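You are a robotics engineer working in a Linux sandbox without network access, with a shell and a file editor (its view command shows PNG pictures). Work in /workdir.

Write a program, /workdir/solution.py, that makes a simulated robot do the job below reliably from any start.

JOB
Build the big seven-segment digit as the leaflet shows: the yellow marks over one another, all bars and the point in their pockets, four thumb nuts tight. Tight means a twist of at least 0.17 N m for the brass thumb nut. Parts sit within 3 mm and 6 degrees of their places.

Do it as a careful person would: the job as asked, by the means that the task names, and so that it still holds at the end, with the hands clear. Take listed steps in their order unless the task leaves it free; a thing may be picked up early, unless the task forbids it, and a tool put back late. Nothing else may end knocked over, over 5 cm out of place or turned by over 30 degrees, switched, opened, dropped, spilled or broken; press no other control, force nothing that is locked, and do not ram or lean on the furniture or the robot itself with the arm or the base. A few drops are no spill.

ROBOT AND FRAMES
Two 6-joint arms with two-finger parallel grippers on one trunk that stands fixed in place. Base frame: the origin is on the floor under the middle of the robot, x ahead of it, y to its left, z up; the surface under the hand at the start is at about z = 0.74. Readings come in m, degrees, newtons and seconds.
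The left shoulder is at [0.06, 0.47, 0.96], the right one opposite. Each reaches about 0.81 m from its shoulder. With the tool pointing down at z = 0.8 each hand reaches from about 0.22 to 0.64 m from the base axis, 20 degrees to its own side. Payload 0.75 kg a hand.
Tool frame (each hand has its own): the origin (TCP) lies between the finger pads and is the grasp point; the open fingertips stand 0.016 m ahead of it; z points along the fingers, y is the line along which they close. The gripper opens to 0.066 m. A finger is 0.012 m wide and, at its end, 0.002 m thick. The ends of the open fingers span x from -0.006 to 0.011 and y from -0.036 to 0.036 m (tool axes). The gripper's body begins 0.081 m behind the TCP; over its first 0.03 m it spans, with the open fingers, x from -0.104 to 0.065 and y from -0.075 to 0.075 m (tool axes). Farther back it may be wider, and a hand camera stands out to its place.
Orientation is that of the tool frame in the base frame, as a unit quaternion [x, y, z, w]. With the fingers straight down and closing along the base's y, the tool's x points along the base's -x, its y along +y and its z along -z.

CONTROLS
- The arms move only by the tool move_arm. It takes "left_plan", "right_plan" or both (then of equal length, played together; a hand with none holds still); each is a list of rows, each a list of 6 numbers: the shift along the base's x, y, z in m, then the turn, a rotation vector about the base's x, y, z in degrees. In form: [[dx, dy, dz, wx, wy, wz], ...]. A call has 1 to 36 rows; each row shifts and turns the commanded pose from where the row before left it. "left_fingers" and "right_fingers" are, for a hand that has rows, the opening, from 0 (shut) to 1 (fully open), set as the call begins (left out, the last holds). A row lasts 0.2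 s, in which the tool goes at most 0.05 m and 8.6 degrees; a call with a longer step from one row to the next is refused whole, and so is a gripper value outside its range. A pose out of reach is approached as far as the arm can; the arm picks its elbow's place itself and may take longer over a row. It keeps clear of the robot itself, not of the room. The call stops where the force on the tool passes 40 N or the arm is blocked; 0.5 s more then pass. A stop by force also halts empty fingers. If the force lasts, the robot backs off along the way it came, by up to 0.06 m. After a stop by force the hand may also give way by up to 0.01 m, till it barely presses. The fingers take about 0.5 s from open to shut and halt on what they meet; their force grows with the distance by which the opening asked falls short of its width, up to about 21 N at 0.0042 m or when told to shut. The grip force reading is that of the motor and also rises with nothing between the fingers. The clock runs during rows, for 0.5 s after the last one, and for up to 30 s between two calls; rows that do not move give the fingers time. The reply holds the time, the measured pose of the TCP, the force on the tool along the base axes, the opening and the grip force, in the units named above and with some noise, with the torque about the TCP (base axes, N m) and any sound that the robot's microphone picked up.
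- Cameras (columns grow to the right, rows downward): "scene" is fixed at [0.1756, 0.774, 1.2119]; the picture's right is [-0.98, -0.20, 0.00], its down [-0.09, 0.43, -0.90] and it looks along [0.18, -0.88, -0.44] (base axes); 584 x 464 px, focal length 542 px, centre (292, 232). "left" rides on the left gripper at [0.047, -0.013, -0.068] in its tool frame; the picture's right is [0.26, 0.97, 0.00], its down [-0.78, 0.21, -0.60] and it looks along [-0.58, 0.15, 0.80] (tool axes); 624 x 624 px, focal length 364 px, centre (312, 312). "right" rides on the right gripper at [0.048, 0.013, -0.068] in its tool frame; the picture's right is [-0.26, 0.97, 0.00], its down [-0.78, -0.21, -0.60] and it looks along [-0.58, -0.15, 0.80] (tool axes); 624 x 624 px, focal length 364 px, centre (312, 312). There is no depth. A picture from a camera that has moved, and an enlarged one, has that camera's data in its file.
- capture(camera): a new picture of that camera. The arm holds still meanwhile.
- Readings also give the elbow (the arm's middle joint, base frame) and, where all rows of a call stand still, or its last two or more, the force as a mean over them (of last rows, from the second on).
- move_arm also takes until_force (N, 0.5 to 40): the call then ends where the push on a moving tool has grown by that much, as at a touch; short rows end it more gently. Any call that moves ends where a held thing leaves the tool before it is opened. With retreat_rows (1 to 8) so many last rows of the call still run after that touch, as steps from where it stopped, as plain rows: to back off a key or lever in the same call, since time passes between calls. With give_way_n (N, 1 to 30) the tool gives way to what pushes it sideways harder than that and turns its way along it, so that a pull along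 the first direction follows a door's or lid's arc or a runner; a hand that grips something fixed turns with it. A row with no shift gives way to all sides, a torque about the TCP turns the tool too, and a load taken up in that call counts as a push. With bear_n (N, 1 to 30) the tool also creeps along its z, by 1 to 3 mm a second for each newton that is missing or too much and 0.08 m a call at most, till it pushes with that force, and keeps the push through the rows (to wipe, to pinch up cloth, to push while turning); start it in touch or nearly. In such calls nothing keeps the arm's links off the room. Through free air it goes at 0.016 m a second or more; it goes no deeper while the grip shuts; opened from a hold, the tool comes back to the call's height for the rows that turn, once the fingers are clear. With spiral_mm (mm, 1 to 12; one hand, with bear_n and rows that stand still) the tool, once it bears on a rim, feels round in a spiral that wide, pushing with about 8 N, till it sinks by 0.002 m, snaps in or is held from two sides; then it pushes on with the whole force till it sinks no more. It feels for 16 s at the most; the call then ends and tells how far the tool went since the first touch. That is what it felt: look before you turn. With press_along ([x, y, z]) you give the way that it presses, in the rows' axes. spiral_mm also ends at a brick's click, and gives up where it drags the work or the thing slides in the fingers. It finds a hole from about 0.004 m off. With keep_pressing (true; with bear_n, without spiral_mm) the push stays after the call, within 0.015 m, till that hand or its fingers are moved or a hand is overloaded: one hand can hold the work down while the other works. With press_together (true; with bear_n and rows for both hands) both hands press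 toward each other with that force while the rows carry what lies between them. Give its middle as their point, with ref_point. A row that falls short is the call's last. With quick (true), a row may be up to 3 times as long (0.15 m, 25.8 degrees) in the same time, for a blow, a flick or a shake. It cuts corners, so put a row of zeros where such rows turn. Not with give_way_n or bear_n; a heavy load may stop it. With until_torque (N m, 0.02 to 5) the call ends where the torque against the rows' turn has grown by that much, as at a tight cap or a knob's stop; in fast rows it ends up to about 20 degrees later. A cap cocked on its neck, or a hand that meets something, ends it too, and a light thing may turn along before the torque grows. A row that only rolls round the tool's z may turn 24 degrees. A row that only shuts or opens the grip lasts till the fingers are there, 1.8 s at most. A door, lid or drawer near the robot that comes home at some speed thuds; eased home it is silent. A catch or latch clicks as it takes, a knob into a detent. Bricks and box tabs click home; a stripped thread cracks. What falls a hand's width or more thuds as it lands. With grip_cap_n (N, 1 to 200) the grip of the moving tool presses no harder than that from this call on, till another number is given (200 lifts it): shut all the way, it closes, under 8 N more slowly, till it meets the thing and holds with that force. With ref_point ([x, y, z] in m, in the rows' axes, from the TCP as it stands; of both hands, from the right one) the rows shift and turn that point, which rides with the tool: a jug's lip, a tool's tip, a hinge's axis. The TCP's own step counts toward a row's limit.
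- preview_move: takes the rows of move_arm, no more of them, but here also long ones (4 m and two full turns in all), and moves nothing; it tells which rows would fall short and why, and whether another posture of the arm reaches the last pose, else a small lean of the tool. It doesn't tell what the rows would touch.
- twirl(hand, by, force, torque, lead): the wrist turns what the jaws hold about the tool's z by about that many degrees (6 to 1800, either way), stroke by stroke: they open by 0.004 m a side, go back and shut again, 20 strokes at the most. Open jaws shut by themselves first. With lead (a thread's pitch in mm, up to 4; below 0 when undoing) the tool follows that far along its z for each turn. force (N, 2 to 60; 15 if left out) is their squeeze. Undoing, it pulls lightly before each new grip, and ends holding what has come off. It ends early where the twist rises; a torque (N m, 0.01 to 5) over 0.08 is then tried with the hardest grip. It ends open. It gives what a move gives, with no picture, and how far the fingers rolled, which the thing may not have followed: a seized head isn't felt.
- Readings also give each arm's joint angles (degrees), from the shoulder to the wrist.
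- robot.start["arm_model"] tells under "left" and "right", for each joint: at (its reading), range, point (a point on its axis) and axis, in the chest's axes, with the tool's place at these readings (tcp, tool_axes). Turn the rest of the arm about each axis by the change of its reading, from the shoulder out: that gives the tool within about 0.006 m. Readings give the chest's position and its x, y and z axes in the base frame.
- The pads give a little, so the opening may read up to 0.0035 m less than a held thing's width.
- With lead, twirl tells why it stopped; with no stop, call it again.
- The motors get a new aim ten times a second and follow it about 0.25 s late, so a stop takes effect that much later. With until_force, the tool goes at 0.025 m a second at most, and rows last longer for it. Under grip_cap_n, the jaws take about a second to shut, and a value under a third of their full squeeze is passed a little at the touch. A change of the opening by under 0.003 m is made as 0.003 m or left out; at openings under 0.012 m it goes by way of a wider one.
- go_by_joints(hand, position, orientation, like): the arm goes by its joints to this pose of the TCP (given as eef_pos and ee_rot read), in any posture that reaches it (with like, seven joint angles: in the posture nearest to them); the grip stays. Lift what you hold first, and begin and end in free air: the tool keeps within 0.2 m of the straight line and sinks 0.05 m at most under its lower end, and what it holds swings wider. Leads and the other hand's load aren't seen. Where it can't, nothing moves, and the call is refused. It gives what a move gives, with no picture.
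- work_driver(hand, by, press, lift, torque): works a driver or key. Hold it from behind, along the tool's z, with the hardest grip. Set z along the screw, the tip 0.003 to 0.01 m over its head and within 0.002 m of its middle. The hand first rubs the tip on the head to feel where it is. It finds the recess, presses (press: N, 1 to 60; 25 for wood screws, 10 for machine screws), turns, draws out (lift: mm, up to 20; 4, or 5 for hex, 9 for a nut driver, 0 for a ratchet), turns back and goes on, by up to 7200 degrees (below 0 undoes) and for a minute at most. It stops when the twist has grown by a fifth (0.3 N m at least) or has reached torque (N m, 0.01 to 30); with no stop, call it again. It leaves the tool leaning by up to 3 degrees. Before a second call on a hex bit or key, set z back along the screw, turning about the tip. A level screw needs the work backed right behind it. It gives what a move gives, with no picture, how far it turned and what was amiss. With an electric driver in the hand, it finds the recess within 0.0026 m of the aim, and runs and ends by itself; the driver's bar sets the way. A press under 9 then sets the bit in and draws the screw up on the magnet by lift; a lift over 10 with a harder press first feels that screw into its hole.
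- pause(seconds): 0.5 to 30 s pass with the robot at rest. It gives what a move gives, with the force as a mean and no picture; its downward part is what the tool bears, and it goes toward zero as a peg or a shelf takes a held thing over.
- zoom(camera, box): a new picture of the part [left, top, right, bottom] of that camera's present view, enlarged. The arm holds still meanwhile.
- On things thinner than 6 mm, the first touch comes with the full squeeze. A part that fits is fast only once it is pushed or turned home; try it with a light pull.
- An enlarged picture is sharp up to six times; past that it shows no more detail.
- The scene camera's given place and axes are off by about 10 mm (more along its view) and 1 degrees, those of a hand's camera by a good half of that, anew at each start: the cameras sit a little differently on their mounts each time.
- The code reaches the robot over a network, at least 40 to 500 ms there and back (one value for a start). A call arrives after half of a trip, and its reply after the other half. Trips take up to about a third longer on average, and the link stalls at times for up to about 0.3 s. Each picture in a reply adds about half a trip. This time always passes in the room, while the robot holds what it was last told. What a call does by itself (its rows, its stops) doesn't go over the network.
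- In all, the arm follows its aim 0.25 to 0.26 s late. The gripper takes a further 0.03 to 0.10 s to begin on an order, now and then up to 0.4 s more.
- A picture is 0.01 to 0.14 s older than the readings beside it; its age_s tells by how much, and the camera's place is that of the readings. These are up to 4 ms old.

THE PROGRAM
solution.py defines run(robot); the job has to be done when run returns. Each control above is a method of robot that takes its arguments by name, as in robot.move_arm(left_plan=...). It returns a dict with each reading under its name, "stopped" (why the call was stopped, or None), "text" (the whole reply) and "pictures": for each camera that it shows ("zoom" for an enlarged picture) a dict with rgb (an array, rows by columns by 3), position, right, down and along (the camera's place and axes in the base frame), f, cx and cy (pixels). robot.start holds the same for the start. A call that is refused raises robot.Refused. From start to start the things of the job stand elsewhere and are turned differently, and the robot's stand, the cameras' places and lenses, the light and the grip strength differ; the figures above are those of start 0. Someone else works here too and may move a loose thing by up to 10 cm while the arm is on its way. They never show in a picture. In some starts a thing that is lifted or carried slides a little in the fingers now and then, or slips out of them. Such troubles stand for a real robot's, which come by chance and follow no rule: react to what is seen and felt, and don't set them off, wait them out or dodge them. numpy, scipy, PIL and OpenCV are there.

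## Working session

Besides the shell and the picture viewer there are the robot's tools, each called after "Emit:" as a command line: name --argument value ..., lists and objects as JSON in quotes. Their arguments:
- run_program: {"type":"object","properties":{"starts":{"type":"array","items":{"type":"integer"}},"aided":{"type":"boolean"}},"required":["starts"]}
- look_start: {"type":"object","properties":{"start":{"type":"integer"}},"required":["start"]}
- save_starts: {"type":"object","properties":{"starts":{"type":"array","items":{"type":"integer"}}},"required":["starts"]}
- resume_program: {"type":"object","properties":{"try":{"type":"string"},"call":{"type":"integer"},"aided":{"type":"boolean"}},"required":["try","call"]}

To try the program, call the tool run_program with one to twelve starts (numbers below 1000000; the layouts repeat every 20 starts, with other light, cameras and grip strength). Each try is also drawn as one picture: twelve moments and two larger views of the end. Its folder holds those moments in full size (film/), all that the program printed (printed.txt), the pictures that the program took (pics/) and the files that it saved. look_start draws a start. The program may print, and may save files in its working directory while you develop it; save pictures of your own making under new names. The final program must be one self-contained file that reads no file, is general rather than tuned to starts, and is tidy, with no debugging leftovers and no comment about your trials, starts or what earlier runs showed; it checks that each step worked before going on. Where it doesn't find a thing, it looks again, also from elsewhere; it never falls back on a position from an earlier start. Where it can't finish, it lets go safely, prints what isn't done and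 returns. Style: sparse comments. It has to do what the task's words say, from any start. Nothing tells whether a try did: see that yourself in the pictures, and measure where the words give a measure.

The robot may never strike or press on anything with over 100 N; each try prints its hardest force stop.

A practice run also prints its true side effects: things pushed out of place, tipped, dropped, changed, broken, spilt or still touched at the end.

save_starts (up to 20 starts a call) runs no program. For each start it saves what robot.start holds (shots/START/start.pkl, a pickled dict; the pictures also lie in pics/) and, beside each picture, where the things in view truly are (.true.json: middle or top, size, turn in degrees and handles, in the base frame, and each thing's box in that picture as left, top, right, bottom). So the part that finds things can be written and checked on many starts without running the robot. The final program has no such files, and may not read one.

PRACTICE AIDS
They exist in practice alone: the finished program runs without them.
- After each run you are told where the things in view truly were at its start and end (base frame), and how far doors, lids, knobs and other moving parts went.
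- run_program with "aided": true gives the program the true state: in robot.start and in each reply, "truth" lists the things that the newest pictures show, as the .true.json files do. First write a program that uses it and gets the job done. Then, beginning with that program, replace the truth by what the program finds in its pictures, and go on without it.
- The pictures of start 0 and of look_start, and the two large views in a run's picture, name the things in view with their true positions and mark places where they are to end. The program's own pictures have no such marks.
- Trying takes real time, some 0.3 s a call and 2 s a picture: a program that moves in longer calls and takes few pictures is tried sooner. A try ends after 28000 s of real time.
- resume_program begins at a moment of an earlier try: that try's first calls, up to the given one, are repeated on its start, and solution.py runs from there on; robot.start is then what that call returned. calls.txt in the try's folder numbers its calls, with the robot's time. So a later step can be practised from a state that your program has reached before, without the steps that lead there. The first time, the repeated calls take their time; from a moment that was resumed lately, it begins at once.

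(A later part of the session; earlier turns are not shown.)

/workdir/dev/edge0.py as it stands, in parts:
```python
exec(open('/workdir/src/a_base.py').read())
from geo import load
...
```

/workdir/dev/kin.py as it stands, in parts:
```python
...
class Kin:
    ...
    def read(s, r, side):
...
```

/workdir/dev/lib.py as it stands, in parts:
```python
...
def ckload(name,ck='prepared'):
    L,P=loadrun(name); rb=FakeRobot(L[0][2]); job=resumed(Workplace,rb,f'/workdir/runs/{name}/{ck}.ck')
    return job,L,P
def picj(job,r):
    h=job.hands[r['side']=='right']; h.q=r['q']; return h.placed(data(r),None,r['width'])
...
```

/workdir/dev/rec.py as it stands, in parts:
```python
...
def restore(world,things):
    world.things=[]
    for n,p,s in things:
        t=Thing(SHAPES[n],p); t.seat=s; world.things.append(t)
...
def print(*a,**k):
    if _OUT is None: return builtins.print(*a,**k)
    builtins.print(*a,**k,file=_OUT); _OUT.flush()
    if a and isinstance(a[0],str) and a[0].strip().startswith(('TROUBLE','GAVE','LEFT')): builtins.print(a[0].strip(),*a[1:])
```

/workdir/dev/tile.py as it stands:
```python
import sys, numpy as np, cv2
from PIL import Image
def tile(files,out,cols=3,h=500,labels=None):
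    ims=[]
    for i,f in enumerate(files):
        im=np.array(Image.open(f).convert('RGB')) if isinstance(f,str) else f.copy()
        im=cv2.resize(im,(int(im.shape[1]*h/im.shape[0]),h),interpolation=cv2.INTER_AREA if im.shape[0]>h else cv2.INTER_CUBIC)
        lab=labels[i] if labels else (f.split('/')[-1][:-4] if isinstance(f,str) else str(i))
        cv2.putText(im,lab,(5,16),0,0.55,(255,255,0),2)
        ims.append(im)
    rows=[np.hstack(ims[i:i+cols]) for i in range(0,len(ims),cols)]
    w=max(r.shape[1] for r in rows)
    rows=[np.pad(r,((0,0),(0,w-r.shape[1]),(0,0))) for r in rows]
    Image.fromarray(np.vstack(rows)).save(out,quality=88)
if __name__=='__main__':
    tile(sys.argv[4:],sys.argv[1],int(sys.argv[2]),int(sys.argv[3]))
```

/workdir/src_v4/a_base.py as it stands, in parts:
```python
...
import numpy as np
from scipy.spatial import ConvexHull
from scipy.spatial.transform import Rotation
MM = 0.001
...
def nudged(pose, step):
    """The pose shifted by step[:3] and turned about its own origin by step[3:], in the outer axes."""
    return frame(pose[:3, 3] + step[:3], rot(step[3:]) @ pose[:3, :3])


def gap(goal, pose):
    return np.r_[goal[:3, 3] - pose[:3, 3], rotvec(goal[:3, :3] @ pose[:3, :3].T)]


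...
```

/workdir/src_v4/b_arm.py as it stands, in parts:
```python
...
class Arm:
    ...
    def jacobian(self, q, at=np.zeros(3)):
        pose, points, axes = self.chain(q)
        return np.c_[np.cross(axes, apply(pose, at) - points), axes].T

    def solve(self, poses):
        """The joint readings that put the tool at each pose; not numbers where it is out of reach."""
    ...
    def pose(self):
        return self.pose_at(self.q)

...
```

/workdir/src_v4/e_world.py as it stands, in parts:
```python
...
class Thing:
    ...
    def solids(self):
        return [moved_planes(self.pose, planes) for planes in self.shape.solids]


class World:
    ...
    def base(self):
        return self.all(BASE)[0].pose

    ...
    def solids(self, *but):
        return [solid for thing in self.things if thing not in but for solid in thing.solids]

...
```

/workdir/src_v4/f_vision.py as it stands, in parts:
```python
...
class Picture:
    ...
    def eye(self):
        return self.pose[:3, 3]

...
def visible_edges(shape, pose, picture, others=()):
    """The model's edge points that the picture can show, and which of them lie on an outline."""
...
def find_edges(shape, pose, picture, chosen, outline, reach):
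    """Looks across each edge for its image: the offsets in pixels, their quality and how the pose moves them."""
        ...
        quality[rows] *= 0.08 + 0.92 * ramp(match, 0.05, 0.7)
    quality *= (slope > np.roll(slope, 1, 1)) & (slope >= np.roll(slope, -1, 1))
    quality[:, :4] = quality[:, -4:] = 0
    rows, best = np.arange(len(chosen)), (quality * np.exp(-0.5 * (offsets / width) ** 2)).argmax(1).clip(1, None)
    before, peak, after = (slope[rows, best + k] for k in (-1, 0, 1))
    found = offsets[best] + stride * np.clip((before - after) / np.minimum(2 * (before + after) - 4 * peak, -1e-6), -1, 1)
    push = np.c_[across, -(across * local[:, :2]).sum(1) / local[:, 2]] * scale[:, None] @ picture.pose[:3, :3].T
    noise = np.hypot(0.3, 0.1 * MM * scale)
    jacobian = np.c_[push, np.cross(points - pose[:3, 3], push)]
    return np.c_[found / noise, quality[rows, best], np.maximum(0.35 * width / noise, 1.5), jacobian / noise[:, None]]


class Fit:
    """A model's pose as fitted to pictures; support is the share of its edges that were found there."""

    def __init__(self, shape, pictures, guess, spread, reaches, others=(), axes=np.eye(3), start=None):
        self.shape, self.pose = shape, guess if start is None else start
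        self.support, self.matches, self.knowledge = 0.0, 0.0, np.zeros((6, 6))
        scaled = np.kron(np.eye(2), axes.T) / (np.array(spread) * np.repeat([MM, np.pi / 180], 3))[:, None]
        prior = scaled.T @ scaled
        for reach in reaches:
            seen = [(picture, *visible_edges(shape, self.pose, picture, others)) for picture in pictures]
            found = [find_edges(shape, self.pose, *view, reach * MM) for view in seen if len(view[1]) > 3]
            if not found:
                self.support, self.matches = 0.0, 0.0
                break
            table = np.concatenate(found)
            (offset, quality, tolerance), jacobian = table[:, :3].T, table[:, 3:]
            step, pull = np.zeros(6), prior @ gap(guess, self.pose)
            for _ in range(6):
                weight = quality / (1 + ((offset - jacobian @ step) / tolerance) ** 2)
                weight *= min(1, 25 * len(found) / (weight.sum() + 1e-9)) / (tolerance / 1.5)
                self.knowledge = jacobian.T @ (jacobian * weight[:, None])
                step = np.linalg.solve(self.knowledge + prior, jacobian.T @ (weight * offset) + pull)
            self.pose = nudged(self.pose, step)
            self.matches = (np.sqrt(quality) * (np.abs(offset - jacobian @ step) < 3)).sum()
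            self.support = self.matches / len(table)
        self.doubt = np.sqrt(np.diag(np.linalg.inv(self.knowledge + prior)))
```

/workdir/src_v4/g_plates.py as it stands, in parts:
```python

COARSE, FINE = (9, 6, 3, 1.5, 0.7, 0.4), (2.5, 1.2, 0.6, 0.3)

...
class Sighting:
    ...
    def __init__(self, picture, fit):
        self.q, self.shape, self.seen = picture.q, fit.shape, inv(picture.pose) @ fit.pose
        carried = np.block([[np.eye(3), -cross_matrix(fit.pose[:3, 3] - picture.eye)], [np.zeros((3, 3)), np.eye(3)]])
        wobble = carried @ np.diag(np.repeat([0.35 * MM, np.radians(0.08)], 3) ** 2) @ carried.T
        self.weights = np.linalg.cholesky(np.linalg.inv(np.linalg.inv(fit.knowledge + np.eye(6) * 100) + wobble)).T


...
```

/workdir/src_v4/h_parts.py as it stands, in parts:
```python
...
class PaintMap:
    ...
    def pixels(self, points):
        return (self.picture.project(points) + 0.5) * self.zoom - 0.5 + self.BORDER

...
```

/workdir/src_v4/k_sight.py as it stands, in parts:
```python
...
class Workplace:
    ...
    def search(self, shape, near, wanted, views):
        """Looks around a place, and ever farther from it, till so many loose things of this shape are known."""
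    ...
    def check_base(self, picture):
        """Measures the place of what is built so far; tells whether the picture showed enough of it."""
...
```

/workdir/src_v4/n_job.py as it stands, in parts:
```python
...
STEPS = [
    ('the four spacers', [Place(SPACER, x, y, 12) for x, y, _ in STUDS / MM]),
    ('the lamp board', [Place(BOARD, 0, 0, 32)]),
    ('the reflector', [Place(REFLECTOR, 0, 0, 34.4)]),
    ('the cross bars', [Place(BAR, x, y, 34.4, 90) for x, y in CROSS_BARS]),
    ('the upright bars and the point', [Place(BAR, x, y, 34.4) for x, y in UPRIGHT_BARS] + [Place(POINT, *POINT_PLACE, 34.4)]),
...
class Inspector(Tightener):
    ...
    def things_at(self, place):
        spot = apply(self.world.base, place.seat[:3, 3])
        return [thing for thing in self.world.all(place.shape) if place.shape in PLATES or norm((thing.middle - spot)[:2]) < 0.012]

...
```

```bash
cd /workdir && grep -c TROUBLE runs/037_start*/out.txt; grep -h TROUBLE runs/037_start*/out.txt runs/033_start*/out.txt| sed 's/ c[0-9]* *$//' | sort | uniq -c | sort -rn; cat dev/t_rv.py dev/t_pl.py; cat dev/lib.py
```

```text
runs/037_start503/out.txt:3
runs/037_start504/out.txt:0
runs/037_start506/out.txt:11
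runs/037_start507/out.txt:4
runs/037_start509/out.txt:2
runs/037_start511/out.txt:1
runs/037_start512/out.txt:0
runs/037_start513/out.txt:2
runs/037_start514/out.txt:1
runs/037_start516/out.txt:7
runs/037_start517/out.txt:1
runs/037_start518/out.txt:1
     19 TROUBLE the fingers slipped off the nut
     15 TROUBLE the right camera could not be calibrated
      6 TROUBLE the bar does not go down
      3 TROUBLE the spacer is not where it was
      3 TROUBLE the base has moved
      1 TROUBLE the spacer was missed
      1 TROUBLE the right arm stopped (stopped in row 5 (right hand): the held thing left the tool; the co
      1 TROUBLE the right arm stopped (stopped in row 12 (right hand): the held thing left the tool; the c
      1 TROUBLE the right arm stopped (stopped in row 10 (right hand): the held thing left the tool; the c
      1 TROUBLE the reflector does not go down
      1 TROUBLE the nut is not where it was
      1 TROUBLE the nut has slid too far in the fingers
      1 TROUBLE the nut has moved with the tray
      1 TROUBLE the left arm stopped (stopped in row 23 (left hand): the held thing left the tool; the com
      1 TROUBLE the left arm stopped (stopped in row 13 (left hand): the held thing left the tool; the com
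      1 TROUBLE the left arm stopped (stopped in row 12 (left hand): the held thing left the tool; the com
      1 TROUBLE the bar was missed
      1 TROUBLE the bar is not where it was
      1 TROUBLE the bar has moved
      1 TROUBLE the bar does not sit in its place
      1 TROUBLE cannot convert float NaN to integer c884 ~^^^^^^^^^^^^^^^^^^^^^^^^^^
from lib import *
n=sys.argv[1]; job,L,P=ckload(n,'step5'); job.__class__=Builder
ims=[]
print_=builtins.print
for i in map(int,sys.argv[2].split(',')):
    while L[i][0] not in('capture','zoom'): i+=1
    r=L[i][2]; p=picj(job,r); restore(job.world,r['things']); W=job.world
    items=[]; o=[]
    for pl in STEPS[3][1]+STEPS[4][1]:
        f=Fit(pl.shape,[p],W.base@pl.seat,(.8,.8,2.5,2,2,1),FINE,W.solids(*job.things_at(pl)))
        g=Fit(pl.shape,[p],W.base@pl.seat,(.8,.8,.3,.3,.3,1),FINE[1:],W.solids(*job.things_at(pl)))
        items+=[(pl.shape,W.base@pl.seat,(0,255,255))]; o.append('%.2f/%.1f/%.2f'%(f.support,gap(f.pose,W.base@pl.seat)[2]*1e3,g.support))
    print(i,r['side'],round((p.eye[2]-.8)*1e3),*o)
    u=p.project(apply(W.base,(0,0,.05))).astype(int); x0,y0=np.clip(u-170,0,624-340)
    ims+=[np.clip(p.rgb,0,255).astype('u1')[y0:y0+340,x0:x0+340],overlay(p,items,1)[y0:y0+340,x0:x0+340]]
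tile(ims,'../view/a.jpg',2,680)
from lib import *
n,i,sh,px,py=sys.argv[1],int(sys.argv[2]),sys.argv[3],float(sys.argv[4]),float(sys.argv[5])
job,L,P=ckload(n,'step3'); job.__class__=Builder; job.setbacks=0
j=i
while 'things' not in L[j][2]: j-=1
restore(job.world,L[j][2]['things']); W=job.world
place=[p for _,ps in STEPS for p in ps if p.shape.name==sh and norm(p.seat[:2,3]*1e3-(px,py))<1][0]
for t in W.loose(place.shape):
    t0=time.time(); goal=W.base@place.seat; goals=variants(t.shape,goal); rise=hover_of(t.shape)+.008
    d=plan_carry(job.hands,W,t,goals,np.zeros(len(goals)),rise,0); r=plan_relay(job.hands,W,t,goal,rise,0)
    print((apply(inv(W.base),t.middle)*1e3).round(),round(yaw_of(t.pose)),d and (d.hand.side,round(d.cost,1)),r and (r.hand.side,round(r.cost,1),(apply(inv(W.base),r.goal[:3,3])*1e3).round(),round(yaw_of(r.goal))),round(time.time()-t0,1))
import glob,pickle,json,sys,time,os
for _f in sorted(glob.glob('/workdir/src/*.py')): exec(compile(open(_f).read(),_f,'exec'))
exec(open('/workdir/dev/rec.py').read())
LOG.append(('',{},{}))
from PIL import Image
from tile import tile
np.set_printoptions(suppress=True,linewidth=220,precision=2)
class FakeRobot:
    def __init__(s,start):
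        s.start=start
        for p in start['pictures'].values(): p.setdefault('rgb',np.zeros((624,624,3),'u1')+np.array([22,19,14],'u1'))
def loadrun(name):
    """log entries with rgb attached (lazy path)"""
    d=f'/workdir/runs/{name}'; L=pickle.load(open(d+'/log.pkl','rb'))
    F=[f for f in sorted(glob.glob(d+'/pics/*.png'),key=lambda f:int(os.path.basename(f).split('_')[0])) if not os.path.basename(f).startswith('000_')]
    P=[r for n,k,r in L[1:] if r['pictures']]
    for f,r in zip(F[::-1],P[::-1]): r["file"]=f
    return L,P
def data(r):
    d=dict(list(r['pictures'].values())[0]); d['rgb']=np.array(Image.open(r['file']).convert('RGB')); return d
def overlay(pic,items,gain=1.2,fingers=None,im=None):
    im=np.clip(pic.rgb*gain,0,255).astype('u1') if im is None else im
    for shape,pose,*col in items:
        c,o=visible_edges(shape,pose,pic)
        for u in pic.project(apply(pose,shape.points[c])): cv2.circle(im,(int(u[0]*16),int(u[1]*16)),14,col[0] if col else (255,0,255),-1,cv2.LINE_AA,4)
    return im
def picof(a,r):
    d=data(r); q=a.refined(r['q'],camera_pose(d)@inv(a.nominal_mount),2e-4)
    return a.placed(d,q,r['width'])
def calib_run(name,verbose=True):
    L,P=loadrun(name); rb=FakeRobot(L[0][2]); A={s:Hand(rb,s,World()) for s in ('left','right')}; plates={}; out=[]
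    for side,a in A.items():
        pics=[picof(a,r) for r in P if r.get('tag')=='cal' and r['side']==side]
        S=[]
        for p in pics:
            for sh,f in plates_in(p,(BASE,BOARD,REFLECTOR)).items(): S.append(Sighting(p,f)); plates.setdefault(sh,f.pose)
        m=calibrate(a,S,plates,side=='right',False); n0=len(S)
        for reaches in (COARSE[1:],FINE):
            pics=[a.placed(p.data,p.q,.066) for p in pics]; S=[]; F=[]
            for p in pics:
                for sh,g in plates.items():
                    f=Fit(sh,[p],g,(5,5,5,1.5,1.5,1.5),reaches)
                    if f.support>.6 and f.matches>70: S.append(Sighting(p,f)); F.append((p,f))
            m2=calibrate(a,S,plates,side=='right',True)
        out+=[(a.placed(p.data,p.q,.066),f.shape) for p,f in F]
        if verbose: print(name[9:],side[0],n0,len(S),'mis',np.median(m).round(1),m.max().round(1),'|',np.median(m2).round(1),m2.max().round(1),'off',np.degrees(a.offset),'cam',gap(a.mount,a.nominal_mount)*np.repeat([1000,57.3],3),'sh',a.shift*1000)
    if verbose: print('    ',*[(sh.name[:4],(p[:3,3]*1000).round(1).tolist(),np.degrees(rotvec(p)).round(2).tolist()) for sh,p in plates.items()])
    return A,plates,P,out
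RUNS=[os.path.basename(f) for f in sorted(glob.glob('/workdir/runs/012*'))]

def cal_cached(name):
    f=f'/workdir/runs/{name}/cal.pkl'
    if not os.path.exists(f):
        A,plates,P,out=calib_run(name); pickle.dump(({s:(a.offset,a.mount,a.shift) for s,a in A.items()},{s.name:p for s,p in plates.items()}),open(f,'wb'))
    c,pl=pickle.load(open(f,'rb')); L,P=loadrun(name); rb=FakeRobot(L[0][2]); A={s:Hand(rb,s,World()) for s in c}
    for s in c: A[s].offset,A[s].mount,A[s].shift=c[s]
    return A,{s:pl[s.name] for s in (BASE,BOARD,REFLECTOR)},P,L
def drawhull(im,pic,pts,col=(0,255,255)):
    l=pic.local(pts); H=ConvexHull(pts); E=[]
    for a,b in itertools.combinations(range(len(pts)),2):
        for t in np.linspace(0,1,12): E.append(pts[a]+(pts[b]-pts[a])*t)
    E=np.array(E); E=E[pic.local(E)[:,2]>.004]; u=np.clip(pic.project(E),-3000,3000)
    cv2.polylines(im,[(cv2.convexHull(u.astype('f4'))*16).astype('i4')],True,col,1,cv2.LINE_AA,4)
KIND={'white spacer':SPACER,'brass thumb nut':NUT,'red segment bar':BAR,'red decimal point':POINT}
BASES={0:(.385,-.08),2:(.385,-.08),1:(.385,.02),13:(.385,.02),8:(.385,-.03),5:(.435,-.13),7:(.435,-.03),9:(.435,-.03),16:(.435,-.03),11:(.435,.02),18:(.435,.02),3:(.485,-.03),4:(.485,-.03),6:(.485,-.03),14:(.485,-.03),17:(.485,-.03),12:(.485,-.08),15:(.485,-.08),19:(.485,-.08),10:(.535,-.08)}
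def truth_parts(L,name,base):
    b=BASES[int(name.split('start')[1])%20]; M=base@inv(frame((*b,.749))); out=[]
    for n,k,r in L:
        for t in r.get('truth',[]):
            if t['name'] in KIND:
                p=apply(M,t['centre'])
                if not any(norm(p-o[1])<.004 for o in out): out.append((KIND[t['name']],p,t['tilt'],t['yaw']))
    return out
def world_of(plates):
    W=World(); W.things=[Thing(s,p) for s,p in plates.items()]; W.all(BASE)[0].seat=np.eye(4); return W
def ckload(name,ck='prepared'):
    L,P=loadrun(name); rb=FakeRobot(L[0][2]); job=resumed(Workplace,rb,f'/workdir/runs/{name}/{ck}.ck')
    return job,L,P
def picj(job,r):
    h=job.hands[r['side']=='right']; h.q=r['q']; return h.placed(data(r),None,r['width'])
def errs(L,a,b):
    for i in range(a,min(b,len(L))):
        n,k,r=L[i]; sd='left' if 'left_plan' in k else 'right'
        print(i,n[:4],(r['err']*np.repeat([1e3,57.3],3)).round(1) if 'err' in r else '',round(r.get('lag',0)*1e3,1),r.get(sd+'_force',''),r.get('stopped') or '')
def heldov(job,r,gain=1.3):
    p=picj(job,r); it=[(SHAPES[n],T) for n,T,s in r['things'] if not r['held'] or n!=r['held'][0] or s is not None]
    if r['held']: it.append((SHAPES[r['held'][0]],p.tool@r['held'][1],(0,255,255)))
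    return overlay(p,it,gain)
```

```bash
cd /workdir/dev && cat t_tr2.py; python3 t_tr2.py 037 2>&1 | cut -c1-220 | head -70
```

```text
import pickle,glob,re,sys,numpy as np
for d in sorted(glob.glob('../runs/'+sys.argv[1]+'_*')):
    L=pickle.load(open(d+'/log.pkl','rb')); t=open(d+'/out.txt').read()
    starts=[(int(re.search(r'c(\d+)',b).group(1)),b) for b in t.split('\nstrokes ')[1:]]
    seq={}
    for i,(n,k,r) in enumerate(L):
        if n not in('capture','zoom'): continue
        T=r.get('truth',[]); ref=[x['yaw'] for x in T if 'board' in x['name']]
        for x in T:
            if 'nut' in x['name'] and .805<x['centre'][2]<.821 and ref:
                key=(x['centre'][0]>[y for y in T if 'board' in y['name']][0]['centre'][0], x['centre'][1]>[y for y in T if 'board' in y['name']][0]['centre'][1])
                seq.setdefault(key,[]).append((i,x['yaw']-ref[0],x['centre'][2]))
    for key,s in seq.items():
        y0=s[0][1]; out=[]; 
        for i,y,z in s:
            v=round((y0-y+180)%360-180)
            if not out or abs(out[-1][1]-v)>0: out.append((i,v))
        blk=[b for c,b in starts if s[0][0]-6<=c<=s[0][0]+12]
        tw=re.findall(r'tw (\S+) as (\S+)',blk[0])[-3:] if blk else ''
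        print(d[-3:],key,blk and blk[0].split()[1],'z0',s[0][2],[v for i,v in out[-7:]],' '.join('/'.join(x) for x in tw))
503 (False, True) 0.0 z0 0.817 [165, -79, 38, 76, 77, 76, 77] 0.47/0.1 0.42/0.6 0.47/0.1
503 (False, False) 0.0 z0 0.818 [176, 117, 57, -5, 162, -86, 20] 0.39/1.5 0.44/1.6 0.49/0.6
504 (False, True) 0.0 z0 0.817 [104, 43, -23, 129, -111, 7, 10] 0.30/0.6 0.36/0.8 0.23/1.1
504 (False, False) 0.0 z0 0.817 [100, 39, -28, 125, -117, 5, 7] 0.23/0.6 0.30/0.3 0.29/0.2
506 (True, False) -30.0 z0 0.817 [6, 15, 16, 17, 16, 17, 16] 0.27/1.2 0.29/2.1 0.25/0.7
506 (False, False) 0.0 z0 0.818 [10, 11, 12, 13, 14, 15, 14] 0.11/1.0 0.19/3.4 0.13/8.8
507 (True, False) -15.0 z0 0.818 [19, 18, 19, 20, 21, 20, 21] 0.07/2.6 0.20/1.9 0.03/6.0
507 (False, False) 0.0 z0 0.817 [114, 54, -13, 154, -85, 16, 17] 0.43/0.9 0.34/1.2 0.39/0.4
509 (True, True) -37.5 z0 0.818 [153, -88, 19, 20, 21, 22, 21] 0.22/0.7 0.26/1.5 0.29/1.3
509 (False, False) 0.0 z0 0.817 [123, 63, -8, 158, -89, 18, 19] 0.42/1.3 0.45/0.1 0.35/1.7
511 (True, True) -22.5 z0 0.817 [14, 13, 14, 13, 14, 13, 14] 0.36/5.8 0.38/5.3 0.26/5.5
511 (False, True) 0.0 z0 0.817 [114, 55, -17, 150, -90, 12, 13] 0.34/0.8 0.37/0.2 0.31/1.0
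511 (False, False) 0.0 z0 0.817 [177, 121, 59, -4, 163, -76, 17] 0.40/1.3 0.40/1.6 0.37/0.8
512 (True, False) -30.0 z0 0.817 [-9, 2, 14, 18, 19, 21, 20] 0.07/4.4 0.16/3.8 0.12/4.2
512 (False, True) 0.0 z0 0.817 [48, -2, 153, -96, 8, 16, 17] 0.28/2.8 0.20/2.7 0.31/3.2
512 (False, False) 0.0 z0 0.817 [150, 101, 41, 140, -113, 6, 19] 0.13/5.1 0.16/5.4 0.13/4.5
513 (False, True) 0.0 z0 0.817 [-13, 153, -94, 16, 17, 16, 17] 0.39/0.5 0.38/0.9 0.45/0.8
513 (False, False) 0.0 z0 0.817 [54, 0, 159, -78, 43, 76, 77] 0.39/1.3 0.42/1.2 0.46/0.1
514 (True, True) -37.5 z0 0.818 [4, 11, 13, 15, 14, 15, 14] 0.01/1.4 0.01/0.8 0.01/0.8
514 (False, False) 0.0 z0 0.817 [178, 123, 62, -2, 165, -82, 17] 0.33/2.5 0.38/1.1 0.38/1.4
516 (True, True) -30.0 z0 0.817 [26, 25, 26, 25, 26, 25, 24] 0.17/0.6 0.24/0.5 0.20/0.4
516 (True, False) -15.0 z0 0.817 [19, 21, 22, 21, 22, 21, 20] 0.35/3.2 0.47/0.5 0.41/1.2
517 (True, True) -30.0 z0 0.811 [0, -1, 0, -1, 0, -1] 0.28/0.5 0.25/0.5 0.27/0.3
517 (True, False) -30.0 z0 0.817 [43, -122, 88, -149, -27, 21, 22] 0.28/0.5 0.25/0.5 0.27/0.3
517 (False, True) 0.0 z0 0.817 [55, -6, 156, -83, 14, 15, 14] 0.38/0.7 0.38/0.1 0.30/0.5
517 (False, False) 0.0 z0 0.817 [119, 45, -12, 150, -88, 21, 22] 0.45/1.0 0.44/1.8 0.43/1.5
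518 (True, True) -22.5 z0 0.817 [-131, -7, 18, 19, 18, 19, 18] 0.17/3.6 0.19/4.5 0.17/4.2
518 (False, False) 0.0 z0 0.818 [121, 61, -9, 159, -90, 15, 16] 0.36/1.4 0.37/0.6 0.38/1.3
```

```bash
cd /workdir && grep -n -E "review|sits|TROUBLE" runs/037_start516/out.txt | cut -c1-400 | tail -32
```

```text
15:  grip s0.94 n59 [-0.5 -0.2 -1.0 0.5 -0.4 -0.2] base s0.94 n120 [-0.3 -0.1 -0.1 -0.1 0.0 -0.0] [-0.4 -0.2,1.2]||in [0.2 -0.5 -0.7 -0.6 -0.4 -0.0]sits s0.76 n56 [-0.0 0.5 0.8 -0.2 -0.1 -0.1] checkpoint step1 call 279
18:  grip s0.94 n140 [-0.1 -0.0 -0.2 0.9 0.1 0.0]   grip s0.94 n139 [-0.1 0.0 0.0 -0.0 -0.0 -0.1] base s0.00 n0 [0.0 0.0 -0.2 0.1 -0.0 -0.0] |  grip s0.96 n136 [-0.1 0.0 -0.0 0.0 0.0 -0.1] |  grip s0.96 n138 [0.0 -0.0 0.0 -0.0 0.0 -0.0] in [0.8 -0.5 -1.2 -0.2 -0.1 0.2]  grip s0.96 n136 [-0.1 0.0 0.0 -0.0 -0.0 -0.2] off [0.8 -0.6 -1.1 -0.2 -0.2 -0.0] sits s0.99 n228 [-0.4 0.1 0.1 -0.1 0.0 0.1] chec
21:  grip s0.94 n167 [0.6 -0.2 -0.2 -0.3 0.2 -0.3]   grip s0.93 n166 [0.0 -0.0 -0.0 -0.1 0.1 -0.0] base s0.00 n0 [-0.0 0.0 0.2 -0.0 -0.1 0.0] |  grip s0.94 n169 [0.1 0.0 -0.0 -0.1 0.5 0.0] |  grip s0.94 n169 [0.0 -0.0 -0.0 0.0 0.0 -0.0] in [0.5 0.3 -0.8 0.2 -0.1 0.1]  grip s0.93 n166 [0.0 -0.0 0.0 0.1 0.2 -0.0] off [0.6 0.3 -0.7 -0.0 -0.2 0.1] sits s0.88 n255 [0.0 -0.6 0.0 0.3 0.3 -0.1] checkpoint
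24:  grip s0.97 n45 [0.7 0.0 0.6 0.7 0.4 -1.7] base s0.85 n182 [0.2 -1.1 0.1 0.0 0.1 -0.1] |in [-0.2 -0.9 -1.1 -0.0 -0.5 -0.1]  grip s0.89 n41 [0.1 -0.1 0.1 0.1 0.5 0.1] off [-0.2 -1.1 -1.1 -0.5 -0.6 0.0] sits s0.79 n55 [0.6 -0.2 2.7 -1.9 -0.2 -0.2] 
26:  grip s0.96 n46 [1.1 -0.3 -0.2 0.3 -0.1 -1.3] base s0.89 n189 [0.4 0.3 0.2 0.1 0.0 -0.1] |in [0.5 0.2 -1.1 0.2 0.1 0.1]  grip s0.85 n40 [0.5 -0.1 -1.1 -0.0 0.6 0.1] off [0.5 -0.1 -2.2 -0.4 0.1 0.2] sits s0.86 n60 [0.2 1.8 4.9 1.8 1.1 -1.0] base s0.79 n290 [0.2 -0.2 -0.5 -0.0 -0.0 0.0] sits s0.74 n52 [-0.0 0.4 4.0 0.5 -0.4 -0.6] base s0.93 n312 [-0.0 0.3 0.3 -0.1 -0.1 0.0] sits s0.77 n62 [0.1 -
28:  grip s0.82 n44 [0.9 -0.0 -0.6 -1.0 2.1 -0.1] base s0.76 n161 [-0.1 0.1 0.1 0.1 0.1 0.0] |in [-0.3 -1.6 -1.3 0.3 0.3 -0.1]  grip s0.99 n51 [-0.2 0.1 0.1 -0.6 -2.8 -1.0] off [-0.4 -1.5 -1.2 3.0 0.8 -1.2] sits s0.80 n60 [1.0 1.3 1.9 -1.5 -0.2 1.0] checkpoint step4 call 455
31:  grip s0.86 n40 [1.5 -0.2 -0.5 -0.0 1.1 -1.0] base s0.86 n154 [0.7 0.8 0.2 -0.0 -0.0 -0.0] |in [0.0 -0.1 -0.6 0.3 0.5 0.5]  grip s0.87 n41 [0.3 -0.1 0.2 0.4 1.1 0.0] off [-0.3 -0.2 -0.5 -0.1 1.6 0.4] sits s0.73 n51 [0.7 -0.4 4.4 2.4 -2.1 -0.1] base s0.97 n205 [-0.7 -1.0 0.0 -0.1 -0.1 -0.0] sits s0.91 n62 [0.7 0.4 -0.5 0.9 -1.2 0.2] 
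33:  grip s0.81 n41 [-0.1 -0.2 0.6 -0.4 -1.0 -0.1] base s0.74 n92 [0.3 0.1 -0.1 0.0 0.1 0.0] [-0.4 -1.9,-2.4][-0.5 -2.1,-2.2]|in [0.4 -0.5 -1.0 0.6 -0.2 0.3]  grip s0.89 n41 [0.4 0.1 -0.6 0.0 0.1 -0.7] off [0.1 -0.5 -1.7 0.7 -0.1 -0.4] sits s0.79 n55 [1.5 -0.5 4.5 1.1 -0.4 -0.4] base s0.69 n229 [0.4 0.0 -0.2 -0.0 -0.0 -0.0] sits s0.84 n59 [1.4 -0.5 5.0 1.1 -3.2 0.1] base s0.94 n149 [-0.3 0.0 -0.2 
35:  grip s0.97 n47 [0.5 -0.2 0.1 -0.1 0.3 -1.0] base s0.88 n131 [0.4 0.4 0.7 0.1 0.0 -0.1] |in [0.1 -0.1 -1.1 0.5 0.7 0.4]  grip s0.88 n42 [-0.1 -0.1 -0.0 0.2 -0.0 0.0] off [0.2 -0.1 -1.1 0.3 0.7 0.4] sits s0.76 n57 [0.1 -0.7 1.4 -0.7 0.1 0.0] 
37:  grip s0.91 n45 [0.5 -0.6 -1.1 0.9 1.6 -0.4] base s0.80 n109 [-0.5 -0.3 -0.4 0.0 -0.0 0.2] [-0.6 -0.0,-0.8][-0.4 -0.2,-0.9]|in [0.4 -0.5 -1.4 0.8 -0.3 0.1]  grip s0.88 n37 [-0.1 0.6 -0.3 -1.2 -1.4 -0.3] off [0.3 -1.1 -1.7 -0.4 1.1 -0.2] sits s0.78 n55 [-2.4 1.2 5.6 -0.4 3.7 0.1] base s0.78 n137 [0.3 0.2 -0.3 -0.0 -0.1 0.0] sits s0.71 n50 [0.5 0.4 3.5 -0.3 -0.9 0.6] base s0.74 n196 [0.3 -0.0 0.
39:  grip s0.61 n28 [0.3 -0.4 1.1 -0.4 2.0 0.0] base s0.74 n106 [-0.3 0.4 0.1 0.0 -0.0 0.0] |in [-0.2 -0.4 -0.8 0.9 0.0 -0.1]  grip s0.84 n29 [0.8 0.2 -0.3 -1.2 3.1 0.0] off [0.1 0.3 -1.1 3.6 -1.9 -0.0] sits s0.91 n53 [-0.0 -0.5 1.5 1.3 -0.3 0.0] checkpoint step5 call 657
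42:  grip s0.93 n78 [0.4 -0.1 0.1 0.2 0.2 0.1] base s0.86 n68 [-0.4 -0.7 0.1 -0.1 0.0 -0.2] |in [0.2 -0.5 -0.0 -0.3 -0.8 0.6]  grip s0.93 n76 [0.1 0.1 -0.1 -0.6 -0.6 -0.5] off [0.2 -0.7 -0.0 -0.2 -0.0 -0.1] sits s0.88 n93 [0.1 0.7 -0.1 0.6 -0.2 8.2] 
87:  grip s0.92 n80 [-0.6 -0.3 1.2 0.2 -0.1 0.2] base s0.82 n74 [-0.1 -0.0 -0.1 0.1 0.2 -0.3] [-0.4 -0.5,-1.0]|in [0.1 -0.1 -0.3 -0.1 0.2 0.2]  grip s0.91 n80 [0.3 0.0 -0.0 -0.0 0.2 0.1] off [0.3 0.1 -0.3 0.0 0.0 0.3] sits s0.90 n95 [-0.3 -0.5 0.2 -0.4 -0.1 14.9] 
114:  grip s0.96 n77 [0.6 0.0 -0.5 -0.2 0.7 0.1] base s0.94 n72 [-0.1 -0.1 0.5 0.2 -0.1 0.1] [0.3 -0.6,1.2]|in [-0.0 -0.8 -0.4 -0.3 -0.2 -0.1]  grip s0.99 n77 [-0.0 -0.2 -0.2 0.5 0.0 -2.5] off [-0.1 -0.7 -0.6 0.2 -0.0 -2.5] sits s0.93 n95 [0.3 0.4 0.7 -0.7 -0.6 6.2] 
130:TROUBLE the fingers slipped off the nut c1086 
135:TROUBLE the fingers slipped off the nut c1113 
136:base s0.75 n161 [-0.1 -0.0 -0.4 -0.1 0.0 -0.1] base s0.95 n135 [-0.6 0.9 1.4 0.0 0.0 -0.1] sits s0.96 n86 [0.0 0.1 -5.0 0.0 0.6 11.4] 
148:  grip s0.83 n65 [-0.3 -0.1 -0.0 0.1 0.8 0.4] base s0.99 n77 [-0.1 -0.5 -0.0 0.1 -0.1 0.0] |in [-0.2 -0.6 0.0 -0.0 -0.2 0.5]  grip s0.85 n67 [-0.1 0.1 -0.4 -0.4 0.3 0.4] off [-0.2 -1.0 -0.2 0.3 -0.3 1.1] sits s1.00 n90 [0.4 0.4 1.0 -2.8 0.1 20.2] 
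166:review c1292
167:base s0.77 n159 [0.2 -0.7 -0.0 -0.0 -0.1 -0.0] sits s0.85 n80 [-0.6 -0.2 3.5 -0.3 -1.0 -0.2] base s0.80 n162 [0.0 -0.3 -0.0 -0.0 -0.0 -0.0] sits s0.85 n50 [-0.0 -1.3 4.3 -3.5 -0.5 -0.1] base s0.87 n85 [0.1 -0.1 0.2 0.1 0.1 0.0] sits s0.89 n75 [0.6 0.2 0.5 0.2 -2.2 0.2] sits s0.74 n52 [0.5 0.2 5.8 -0.0 -1.7 -0.1] base s0.77 n152 [-0.4 0.1 -0.1 0.1 -0.0 -0.0] sits s0.60 n42 [0.1 0.0 3.8 -0.3 1.1
173:TROUBLE the bar does not go down c1475 
180:TROUBLE the bar does not go down c1613 
187:TROUBLE the bar does not go down c1775 
194:TROUBLE the bar does not go down c1919 
197:  grip s0.97 n50 [-0.6 0.0 -0.8 -0.9 -0.4 -0.6] base s0.90 n95 [-0.0 0.5 0.7 -0.0 -0.0 -0.0] [-0.3 -0.8,-1.1]|in [0.0 -0.1 -1.2 0.2 0.2 0.4]  grip s0.83 n36 [0.2 0.2 -0.0 -0.3 0.5 -0.2] off [-0.2 0.1 -1.2 0.6 0.7 0.2] sits s0.78 n58 [0.5 -0.7 2.0 -0.3 0.2 0.2] 
199:TROUBLE the bar has moved c1980 
200:base s0.83 n198 [-0.0 0.2 -0.2 -0.0 0.0 0.0] base s0.82 n148 [-0.0 0.5 0.3 0.1 0.2 0.0] sits s0.78 n45 [-0.1 -1.2 3.0 -1.0 0.2 0.1] 
201:review c1985
202:base s0.78 n155 [-0.0 -0.3 -0.5 -0.1 -0.1 -0.0] sits s0.88 n84 [-0.8 -0.1 4.3 -0.1 -1.5 -0.2] base s0.73 n153 [0.1 -0.2 0.2 -0.1 0.0 0.0] sits s0.87 n61 [0.4 -0.8 3.3 -2.2 -2.1 -0.2] base s0.89 n89 [-0.1 -0.2 0.0 0.3 0.0 0.1] sits s0.90 n78 [0.7 0.3 0.6 -0.2 -2.3 -0.1] sits s0.58 n41 [0.6 0.3 6.4 -0.9 -3.1 0.2] base s0.78 n129 [0.1 0.1 -0.0 -0.1 0.0 -0.0] sits s0.70 n41 [0.1 1.1 4.0 1.5 0.6 -0
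204:  grip s0.71 n34 [0.9 0.2 3.2 -1.3 1.1 -0.4] base s0.80 n103 [0.1 0.5 -0.4 0.2 0.3 0.1] |in [0.3 -0.9 -1.2 -0.6 0.5 0.0]  grip s0.84 n43 [-0.8 0.4 0.5 -1.6 -2.1 -0.7] off [0.0 -0.3 -0.5 1.5 2.1 -0.5] sits s0.80 n60 [0.5 -0.1 1.8 -1.0 -1.4 0.3] 
205:review c2055
206:base s0.80 n176 [-0.1 -0.1 -0.2 -0.1 -0.2 -0.1] sits s0.77 n72 [-0.7 0.8 3.5 0.3 -0.2 0.0] base s0.67 n108 [0.1 -0.2 -0.1 0.0 0.0 0.0] sits s0.72 n51 [-0.2 0.7 3.8 0.2 0.6 -0.1] base s0.91 n99 [0.1 0.1 0.2 -0.2 0.0 0.0] sits s0.92 n78 [-0.2 -0.0 1.3 0.7 -0.7 0.2] sits s0.58 n41 [-0.3 0.1 7.2 -1.1 1.7 0.1] base s0.83 n148 [-0.2 0.6 0.3 0.1 -0.1 0.0] sits s0.74 n52 [-0.0 -1.2 4.5 -1.7 1.5 0.8] b
```

```bash
cd /workdir && grep -n "doubt\b\|\.knowledge" src/*.py | cut -c1-170; python3 - <<'E'
import re
p='src/f_vision.py'; s=open(p).read()
s=s.replace("""    jacobian = np.c_[push, np.cross(points - pose[:3, 3], push)]
""","""    jacobian = np.c_[push, np.cross(points - pose[:3, 3], push), outline]
""")
old=s[s.index('class Fit:'):s.index('COARSE, FINE =')]
new='''class Fit:
    """A model's pose as fitted to pictures; support is the share of its edges that were found there.

    Bright paint may bleed over its outline, by about `glow` pixels.
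    """

    def __init__(self, shape, pictures, guess, spread, reaches, others=(), axes=np.eye(3), start=None, glow=0.001):
        self.shape, self.pose = shape, guess if start is None else start
        self.support, self.matches, self.knowledge = 0.0, 0.0, np.zeros((7, 7))
        scaled = block_diag(axes.T, axes.T, 1) / np.r_[np.array(spread) * np.repeat([MM, np.pi / 180], 3), glow][:, None]
        prior = scaled.T @ scaled
        for reach in reaches:
            seen = [(picture, *visible_edges(shape, self.pose, picture, others)) for picture in pictures]
            found = [find_edges(shape, self.pose, *view, reach * MM) for view in seen if len(view[1]) > 3]
            if not found:
                self.support, self.matches = 0.0, 0.0
                break
            table = np.concatenate(found)
            (offset, quality, tolerance), jacobian = table[:, :3].T, table[:, 3:]
            step, pull = np.zeros(7), prior @ np.r_[gap(guess, self.pose), 0]
            for _ in range(6):
                weight = quality / (1 + ((offset - jacobian @ step) / tolerance) ** 2)
                weight *= min(1, 25 * len(found) / (weight.sum() + 1e-9)) / (tolerance / 1.5)
                self.knowledge = jacobian.T @ (jacobian * weight[:, None])
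                step = np.linalg.solve(self.knowledge + prior, jacobian.T @ (weight * offset) + pull)
            self.pose = nudged(self.pose, step[:6])
            self.glow = step[6]  #dbg
            self.matches = (np.sqrt(quality) * (np.abs(offset - jacobian @ step) < 3)).sum()
            self.support = self.matches / len(table)


'''
s=s.replace(old,new); open(p,'w').write(s)
p='src/g_plates.py'; s=open(p).read()
s=s.replace("fit.knowledge + np.eye(6) * 100","fit.knowledge[:6, :6] + np.eye(6) * 100"); open(p,'w').write(s)
p='src/a_base.py'; s=open(p).read()
s=s.replace("from scipy.spatial import ConvexHull","from scipy.linalg import block_diag\nfrom scipy.spatial import ConvexHull"); open(p,'w').write(s)
E
cat > dev/t_gl.py <<'E'
from lib import *
for n in sys.argv[1:]:
    job,L,P=ckload(n,'step5'); job.__class__=Builder
    t=open(f'../runs/{n}/out.txt').read(); import re
    a=int(re.search(r'review c(\d+)',t).group(1))
    idx=[i for i in range(a,min(a+30,len(L))) if L[i][0] in('capture','zoom') and 'file' in L[i][2]][:6]
    for i in idx:
        r=L[i][2]; p=picj(job,r); restore(job.world,r['things']); W=job.world; job.check_base(p); o=[]
        for pl in STEPS[3][1]+STEPS[4][1]:
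            f=Fit(pl.shape,[p],W.base@pl.seat,(.8,.8,2.5,2,2,1),FINE,W.solids(*job.things_at(pl)))
            g=Fit(pl.shape,[p],W.base@pl.seat,(.8,.8,2.5,2,2,1),FINE,W.solids(*job.things_at(pl)),glow=1)
            if f.support>0: o.append('%.2f/%.1f>%.2f/%.1f(%.1f)'%(f.support,-gap(W.base@pl.seat,f.pose)[2]*1e3,g.support,-gap(W.base@pl.seat,g.pose)[2]*1e3,g.glow))
        print('\n',n[-3:],i,*o)
E
cd dev && python3 t_gl.py 037_start516 037_start517 037_start504 037_start512 | grep -v "^base"
```

```text
src/f_vision.py:146:        self.support, self.matches, self.knowledge = 0.0, 0.0, np.zeros((6, 6))
src/f_vision.py:161:                self.knowledge = jacobian.T @ (jacobian * weight[:, None])
src/f_vision.py:162:                step = np.linalg.solve(self.knowledge + prior, jacobian.T @ (weight * offset) + pull)
src/f_vision.py:166:        self.doubt = np.sqrt(np.diag(np.linalg.inv(self.knowledge + prior)))
src/g_plates.py:53:        self.weights = np.linalg.cholesky(np.linalg.inv(np.linalg.inv(fit.knowledge + np.eye(6) * 100) + wobble)).TTraceback (most recent call last):
  File "<stdin>", line 6, in <module>
ValueError: substring not found
Traceback (most recent call last):
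  File "/workdir/dev/t_gl.py", line 11, in <module>
    g=Fit(pl.shape,[p],W.base@pl.seat,(.8,.8,2.5,2,2,1),FINE,W.solids(*job.things_at(pl)),glow=1)
TypeError: Fit.__init__() got an unexpected keyword argument 'glow'
```

```bash
cd /workdir && tail -3 src/f_vision.py && python3 - <<'E'
import re
p='src/f_vision.py'; s=open(p).read()
s=s.replace("""    jacobian = np.c_[push, np.cross(points - pose[:3, 3], push)]
""","""    jacobian = np.c_[push, np.cross(points - pose[:3, 3], push), outline]
""")
old=s[s.index('class Fit:'):]
new='''class Fit:
    """A model's pose as fitted to pictures; support is the share of its edges that were found there.

    Bright paint may bleed over its outline, by about `glow` pixels.
    """

    def __init__(self, shape, pictures, guess, spread, reaches, others=(), axes=np.eye(3), start=None, glow=0.001):
        self.shape, self.pose = shape, guess if start is None else start
        self.support, self.matches, self.knowledge = 0.0, 0.0, np.zeros((7, 7))
        scaled = block_diag(axes.T, axes.T, 1) / np.r_[np.array(spread) * np.repeat([MM, np.pi / 180], 3), glow][:, None]
        prior = scaled.T @ scaled
        for reach in reaches:
            seen = [(picture, *visible_edges(shape, self.pose, picture, others)) for picture in pictures]
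            found = [find_edges(shape, self.pose, *view, reach * MM) for view in seen if len(view[1]) > 3]
            if not found:
                self.support, self.matches = 0.0, 0.0
                break
            table = np.concatenate(found)
            (offset, quality, tolerance), jacobian = table[:, :3].T, table[:, 3:]
            step, pull = np.zeros(7), prior @ np.r_[gap(guess, self.pose), 0]
            for _ in range(6):
                weight = quality / (1 + ((offset - jacobian @ step) / tolerance) ** 2)
                weight *= min(1, 25 * len(found) / (weight.sum() + 1e-9)) / (tolerance / 1.5)
                self.knowledge = jacobian.T @ (jacobian * weight[:, None])
                step = np.linalg.solve(self.knowledge + prior, jacobian.T @ (weight * offset) + pull)
            self.pose = nudged(self.pose, step[:6])
            self.glow = step[6]  #dbg
            self.matches = (np.sqrt(quality) * (np.abs(offset - jacobian @ step) < 3)).sum()
            self.support = self.matches / len(table)
'''
s=s.replace(old,new); open(p,'w').write(s)
p='src/g_plates.py'; s=open(p).read()
s=s.replace("fit.knowledge + np.eye(6) * 100","fit.knowledge[:6, :6] + np.eye(6) * 100"); open(p,'w').write(s)
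p='src/a_base.py'; s=open(p).read()
s=s.replace("from scipy.spatial import ConvexHull","from scipy.linalg import block_diag\nfrom scipy.spatial import ConvexHull"); open(p,'w').write(s)
E
cd dev && python3 t_gl.py 037_start516 037_start517 037_start504 037_start512 | grep -v "^base"
```

```text
            self.matches = (np.sqrt(quality) * (np.abs(offset - jacobian @ step) < 3)).sum()
            self.support = self.matches / len(table)
        self.doubt = np.sqrt(np.diag(np.linalg.inv(self.knowledge + prior)))
 516 1294 0.85/3.5>0.85/2.6(0.2) 0.73/6.5>0.74/0.6(0.8) 0.79/4.7>0.74/1.7(0.5) 0.84/4.3>0.83/1.4(0.6) 0.73/3.7>0.81/0.6(0.9) 0.77/5.2>0.79/1.6(0.6) 0.85/6.0>0.85/-0.0(0.9) 0.86/5.2>0.86/2.4(0.3)
 516 1296 0.85/4.3>0.84/-0.7(1.1) 0.77/1.1>0.77/0.9(0.1) 0.88/1.7>0.88/2.0(-0.1) 0.87/2.0>0.88/1.0(0.3) 0.61/3.6>0.81/-0.9(1.3) 0.86/1.2>0.86/0.4(0.3) 0.85/0.6>0.86/-0.8(0.7) 0.99/0.3>0.99/0.3(-0.0)
 516 1298 0.89/0.5>0.88/1.3(-0.3) 0.87/0.8>0.87/2.2(-0.9) 0.92/1.2>0.92/1.0(0.1) 0.69/2.6>0.63/0.9(1.0) 0.87/1.6>0.86/1.6(-0.6) 0.72/0.4>0.73/0.4(0.1)
 516 1300 0.94/2.2>0.94/2.0(0.1) 0.60/3.8>0.59/0.9(0.8) 0.71/0.4>0.71/0.2(0.1) 0.96/2.1>0.96/1.0(0.4) 0.81/3.3>0.74/1.2(0.6) 0.92/1.6>0.92/0.5(0.3) 0.59/-0.3>0.60/0.1(-0.1)
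 516 1302 0.85/0.9>0.85/1.8(-0.3) 0.88/2.1>0.88/1.5(0.2) 0.71/2.2>0.78/0.1(1.1) 0.69/1.0>0.73/-0.3(1.0) 0.90/1.8>0.93/0.0(0.9) 0.80/1.5>0.78/-0.9(1.1) 0.93/1.8>0.92/1.8(-0.0) 0.98/1.9>0.98/1.7(0.1)
 516 1304 0.94/0.1>0.91/1.0(-0.2) 0.88/2.3>0.89/2.6(-0.1) 0.76/3.7>0.84/-0.5(1.2) 0.80/5.9>0.84/2.4(1.2) 0.82/3.5>0.89/0.1(1.1) 0.85/2.4>0.84/1.8(0.2) 0.95/3.8>0.92/2.6(0.2)
 517 1298 0.83/1.7>0.82/1.8(-0.0) 0.69/3.5>0.68/0.8(0.4) 0.82/-1.3>0.76/-0.4(-0.2) 0.82/2.4>0.80/0.5(0.4) 0.85/3.2>0.75/-0.8(0.7) 0.84/1.9>0.85/1.3(0.1) 0.83/3.0>0.78/-0.1(0.7) 0.79/-3.7>0.77/-1.2(-0.4)
 517 1300 0.87/0.1>0.89/0.8(-0.5) 0.68/3.2>0.73/-1.5(1.1) 0.78/-1.8>0.81/-0.2(-0.9) 0.88/0.8>0.89/0.1(0.3) 0.60/1.2>0.75/-2.3(1.6) 0.86/-0.0>0.86/0.1(-0.1) 0.66/1.6>0.65/1.1(0.2) 0.74/-1.8>0.73/-2.9(0.2)
 517 1302 0.90/0.7>0.87/-0.6(0.6) 0.83/-0.5>0.83/-0.3(-0.0) 0.94/-1.0>0.94/-0.1(-0.5) 0.89/-0.2>0.85/0.1(-0.2) 0.71/2.6>0.70/0.2(0.7) 0.94/-1.4>0.89/-0.7(-1.0) 0.82/-2.4>0.81/-1.0(-0.7) 0.87/-1.8>0.84/-2.4(0.1)
 517 1304 0.86/1.0>0.85/-0.5(0.7) 0.91/-0.9>0.91/-0.7(-0.1) 0.97/0.1>0.98/0.1(-0.1) 1.00/0.0>1.00/0.0(0.0) 0.93/-0.7>0.92/-0.1(-0.3) 0.84/1.7>0.85/2.6(-0.3) 0.83/-0.1>0.84/-1.1(0.2)
 517 1310 0.83/0.0>0.79/-1.8(0.4) 0.75/-2.6>0.74/-2.3(-0.2) 0.74/-3.4>0.74/-1.9(-0.4) 0.90/-2.6>0.92/-1.0(-1.1) 0.71/-5.5>0.71/-2.8(-0.8) 0.82/0.3>0.83/0.7(0.4)
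 517 1315 0.73/1.0>0.72/0.6(0.1) 0.85/-1.6>0.84/-1.0(-0.2) 0.87/-1.1>0.88/0.0(-0.8) 0.87/-0.8>0.88/-0.9(0.0) 0.86/0.9>0.85/0.6(-0.3) 0.85/-3.8>0.87/-2.1(-0.6)
 504 1235 0.90/-0.1>0.88/0.6(-0.2) 0.68/1.9>0.69/0.6(0.2) 0.86/-1.9>0.77/-0.4(-0.4) 0.82/0.9>0.84/-0.5(0.3) 0.84/1.2>0.84/-1.1(0.7) 0.91/-0.3>0.88/-0.1(-0.0) 0.82/2.5>0.77/-0.6(0.5) 0.82/-4.3>0.82/-2.3(-0.2)
 504 1237 0.86/-0.3>0.86/-0.7(0.2) 0.88/-5.7>0.89/-3.2(-0.6) 0.97/-0.5>0.97/-0.3(-0.1) 0.95/-1.8>0.94/-1.0(-0.4) 0.94/-0.6>0.93/0.2(-0.3) 0.85/0.4>0.83/1.4(-0.3) 0.87/-2.1>0.85/-3.0(0.2)
 504 1243 0.80/0.8>0.81/0.5(0.1) 0.86/-3.2>0.86/-2.3(-0.6) 0.80/-2.3>0.81/-0.8(-0.6) 0.82/-1.2>0.80/0.0(-0.9) 0.86/-7.1>0.83/-2.2(-1.5) 0.90/0.6>0.90/0.5(-0.1)
 504 1248 0.82/-0.1>0.82/-0.9(0.2) 0.85/-2.1>0.85/-1.0(-0.5) 0.90/-2.1>0.94/-0.9(-0.9) 0.87/-1.9>0.88/-1.0(-0.3) 0.83/0.2>0.83/0.3(0.0) 0.88/-6.0>0.84/-2.6(-1.2)
 512 1321 0.85/0.5>0.84/1.1(-0.1) 0.77/1.9>0.69/-0.5(0.4) 0.88/-2.1>0.86/-0.5(-0.4) 0.81/1.0>0.88/-0.5(0.4) 0.87/4.0>0.82/-0.2(0.6) 0.90/-0.3>0.90/0.2(-0.1) 0.81/3.6>0.78/-0.6(0.5) 0.83/-3.1>0.80/-1.4(-0.3)
 512 1323 0.91/0.1>0.89/-0.9(0.4) 0.79/-1.9>0.76/-0.5(-0.3) 0.95/-1.8>0.95/-0.4(-0.8) 0.92/-0.9>0.87/0.0(-0.4) 0.77/1.4>0.81/-0.8(0.6) 0.73/0.4>0.73/-0.6(-0.1) 0.77/-2.7>0.81/-1.7(-0.4) 0.91/-2.5>0.90/-2.7(0.1)
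 512 1325 0.80/2.8>0.78/1.3(0.3) 0.84/-2.5>0.85/-2.0(-0.4) 0.99/-1.1>1.00/-0.1(-0.6) 0.87/5.7>0.87/1.7(0.7) 0.91/-1.7>0.93/-1.2(-0.4) 0.81/3.5>0.83/-1.2(0.9) 0.86/-0.7>0.91/-2.5(0.3)
 512 1327 0.92/0.4>0.91/1.0(-0.2) 0.83/-0.2>0.84/0.7(-0.3) 0.86/-0.1>0.88/1.8(-0.7) 0.89/0.1>0.88/0.4(-0.1) 0.88/1.4>0.84/0.5(0.5) 0.88/-0.5>0.89/0.8(-0.4) 0.75/3.6>0.82/1.9(0.7) 0.87/-1.0>0.82/-0.9(0.2)
 512 1329 0.84/1.7>0.87/1.0(0.3) 0.83/-2.6>0.88/-1.5(-0.5) 0.83/9.4>0.79/4.2(1.2) 0.85/-0.9>0.84/-1.0(0.1) 0.84/-2.8>0.83/-0.7(-0.9) 0.99/-0.7>0.98/-0.6(-0.1)
 512 1331 0.84/-1.5>0.56/3.0(0.8) 0.88/-1.0>0.84/-0.1(-0.5) 0.95/0.1>0.87/0.6(-0.4) 0.64/-1.2>0.66/-0.6(-0.5) 0.88/-1.6>0.91/0.1(-0.5) 0.90/-1.1>0.85/0.4(-0.8) 0.83/1.1>0.84/1.3(-0.1)
```

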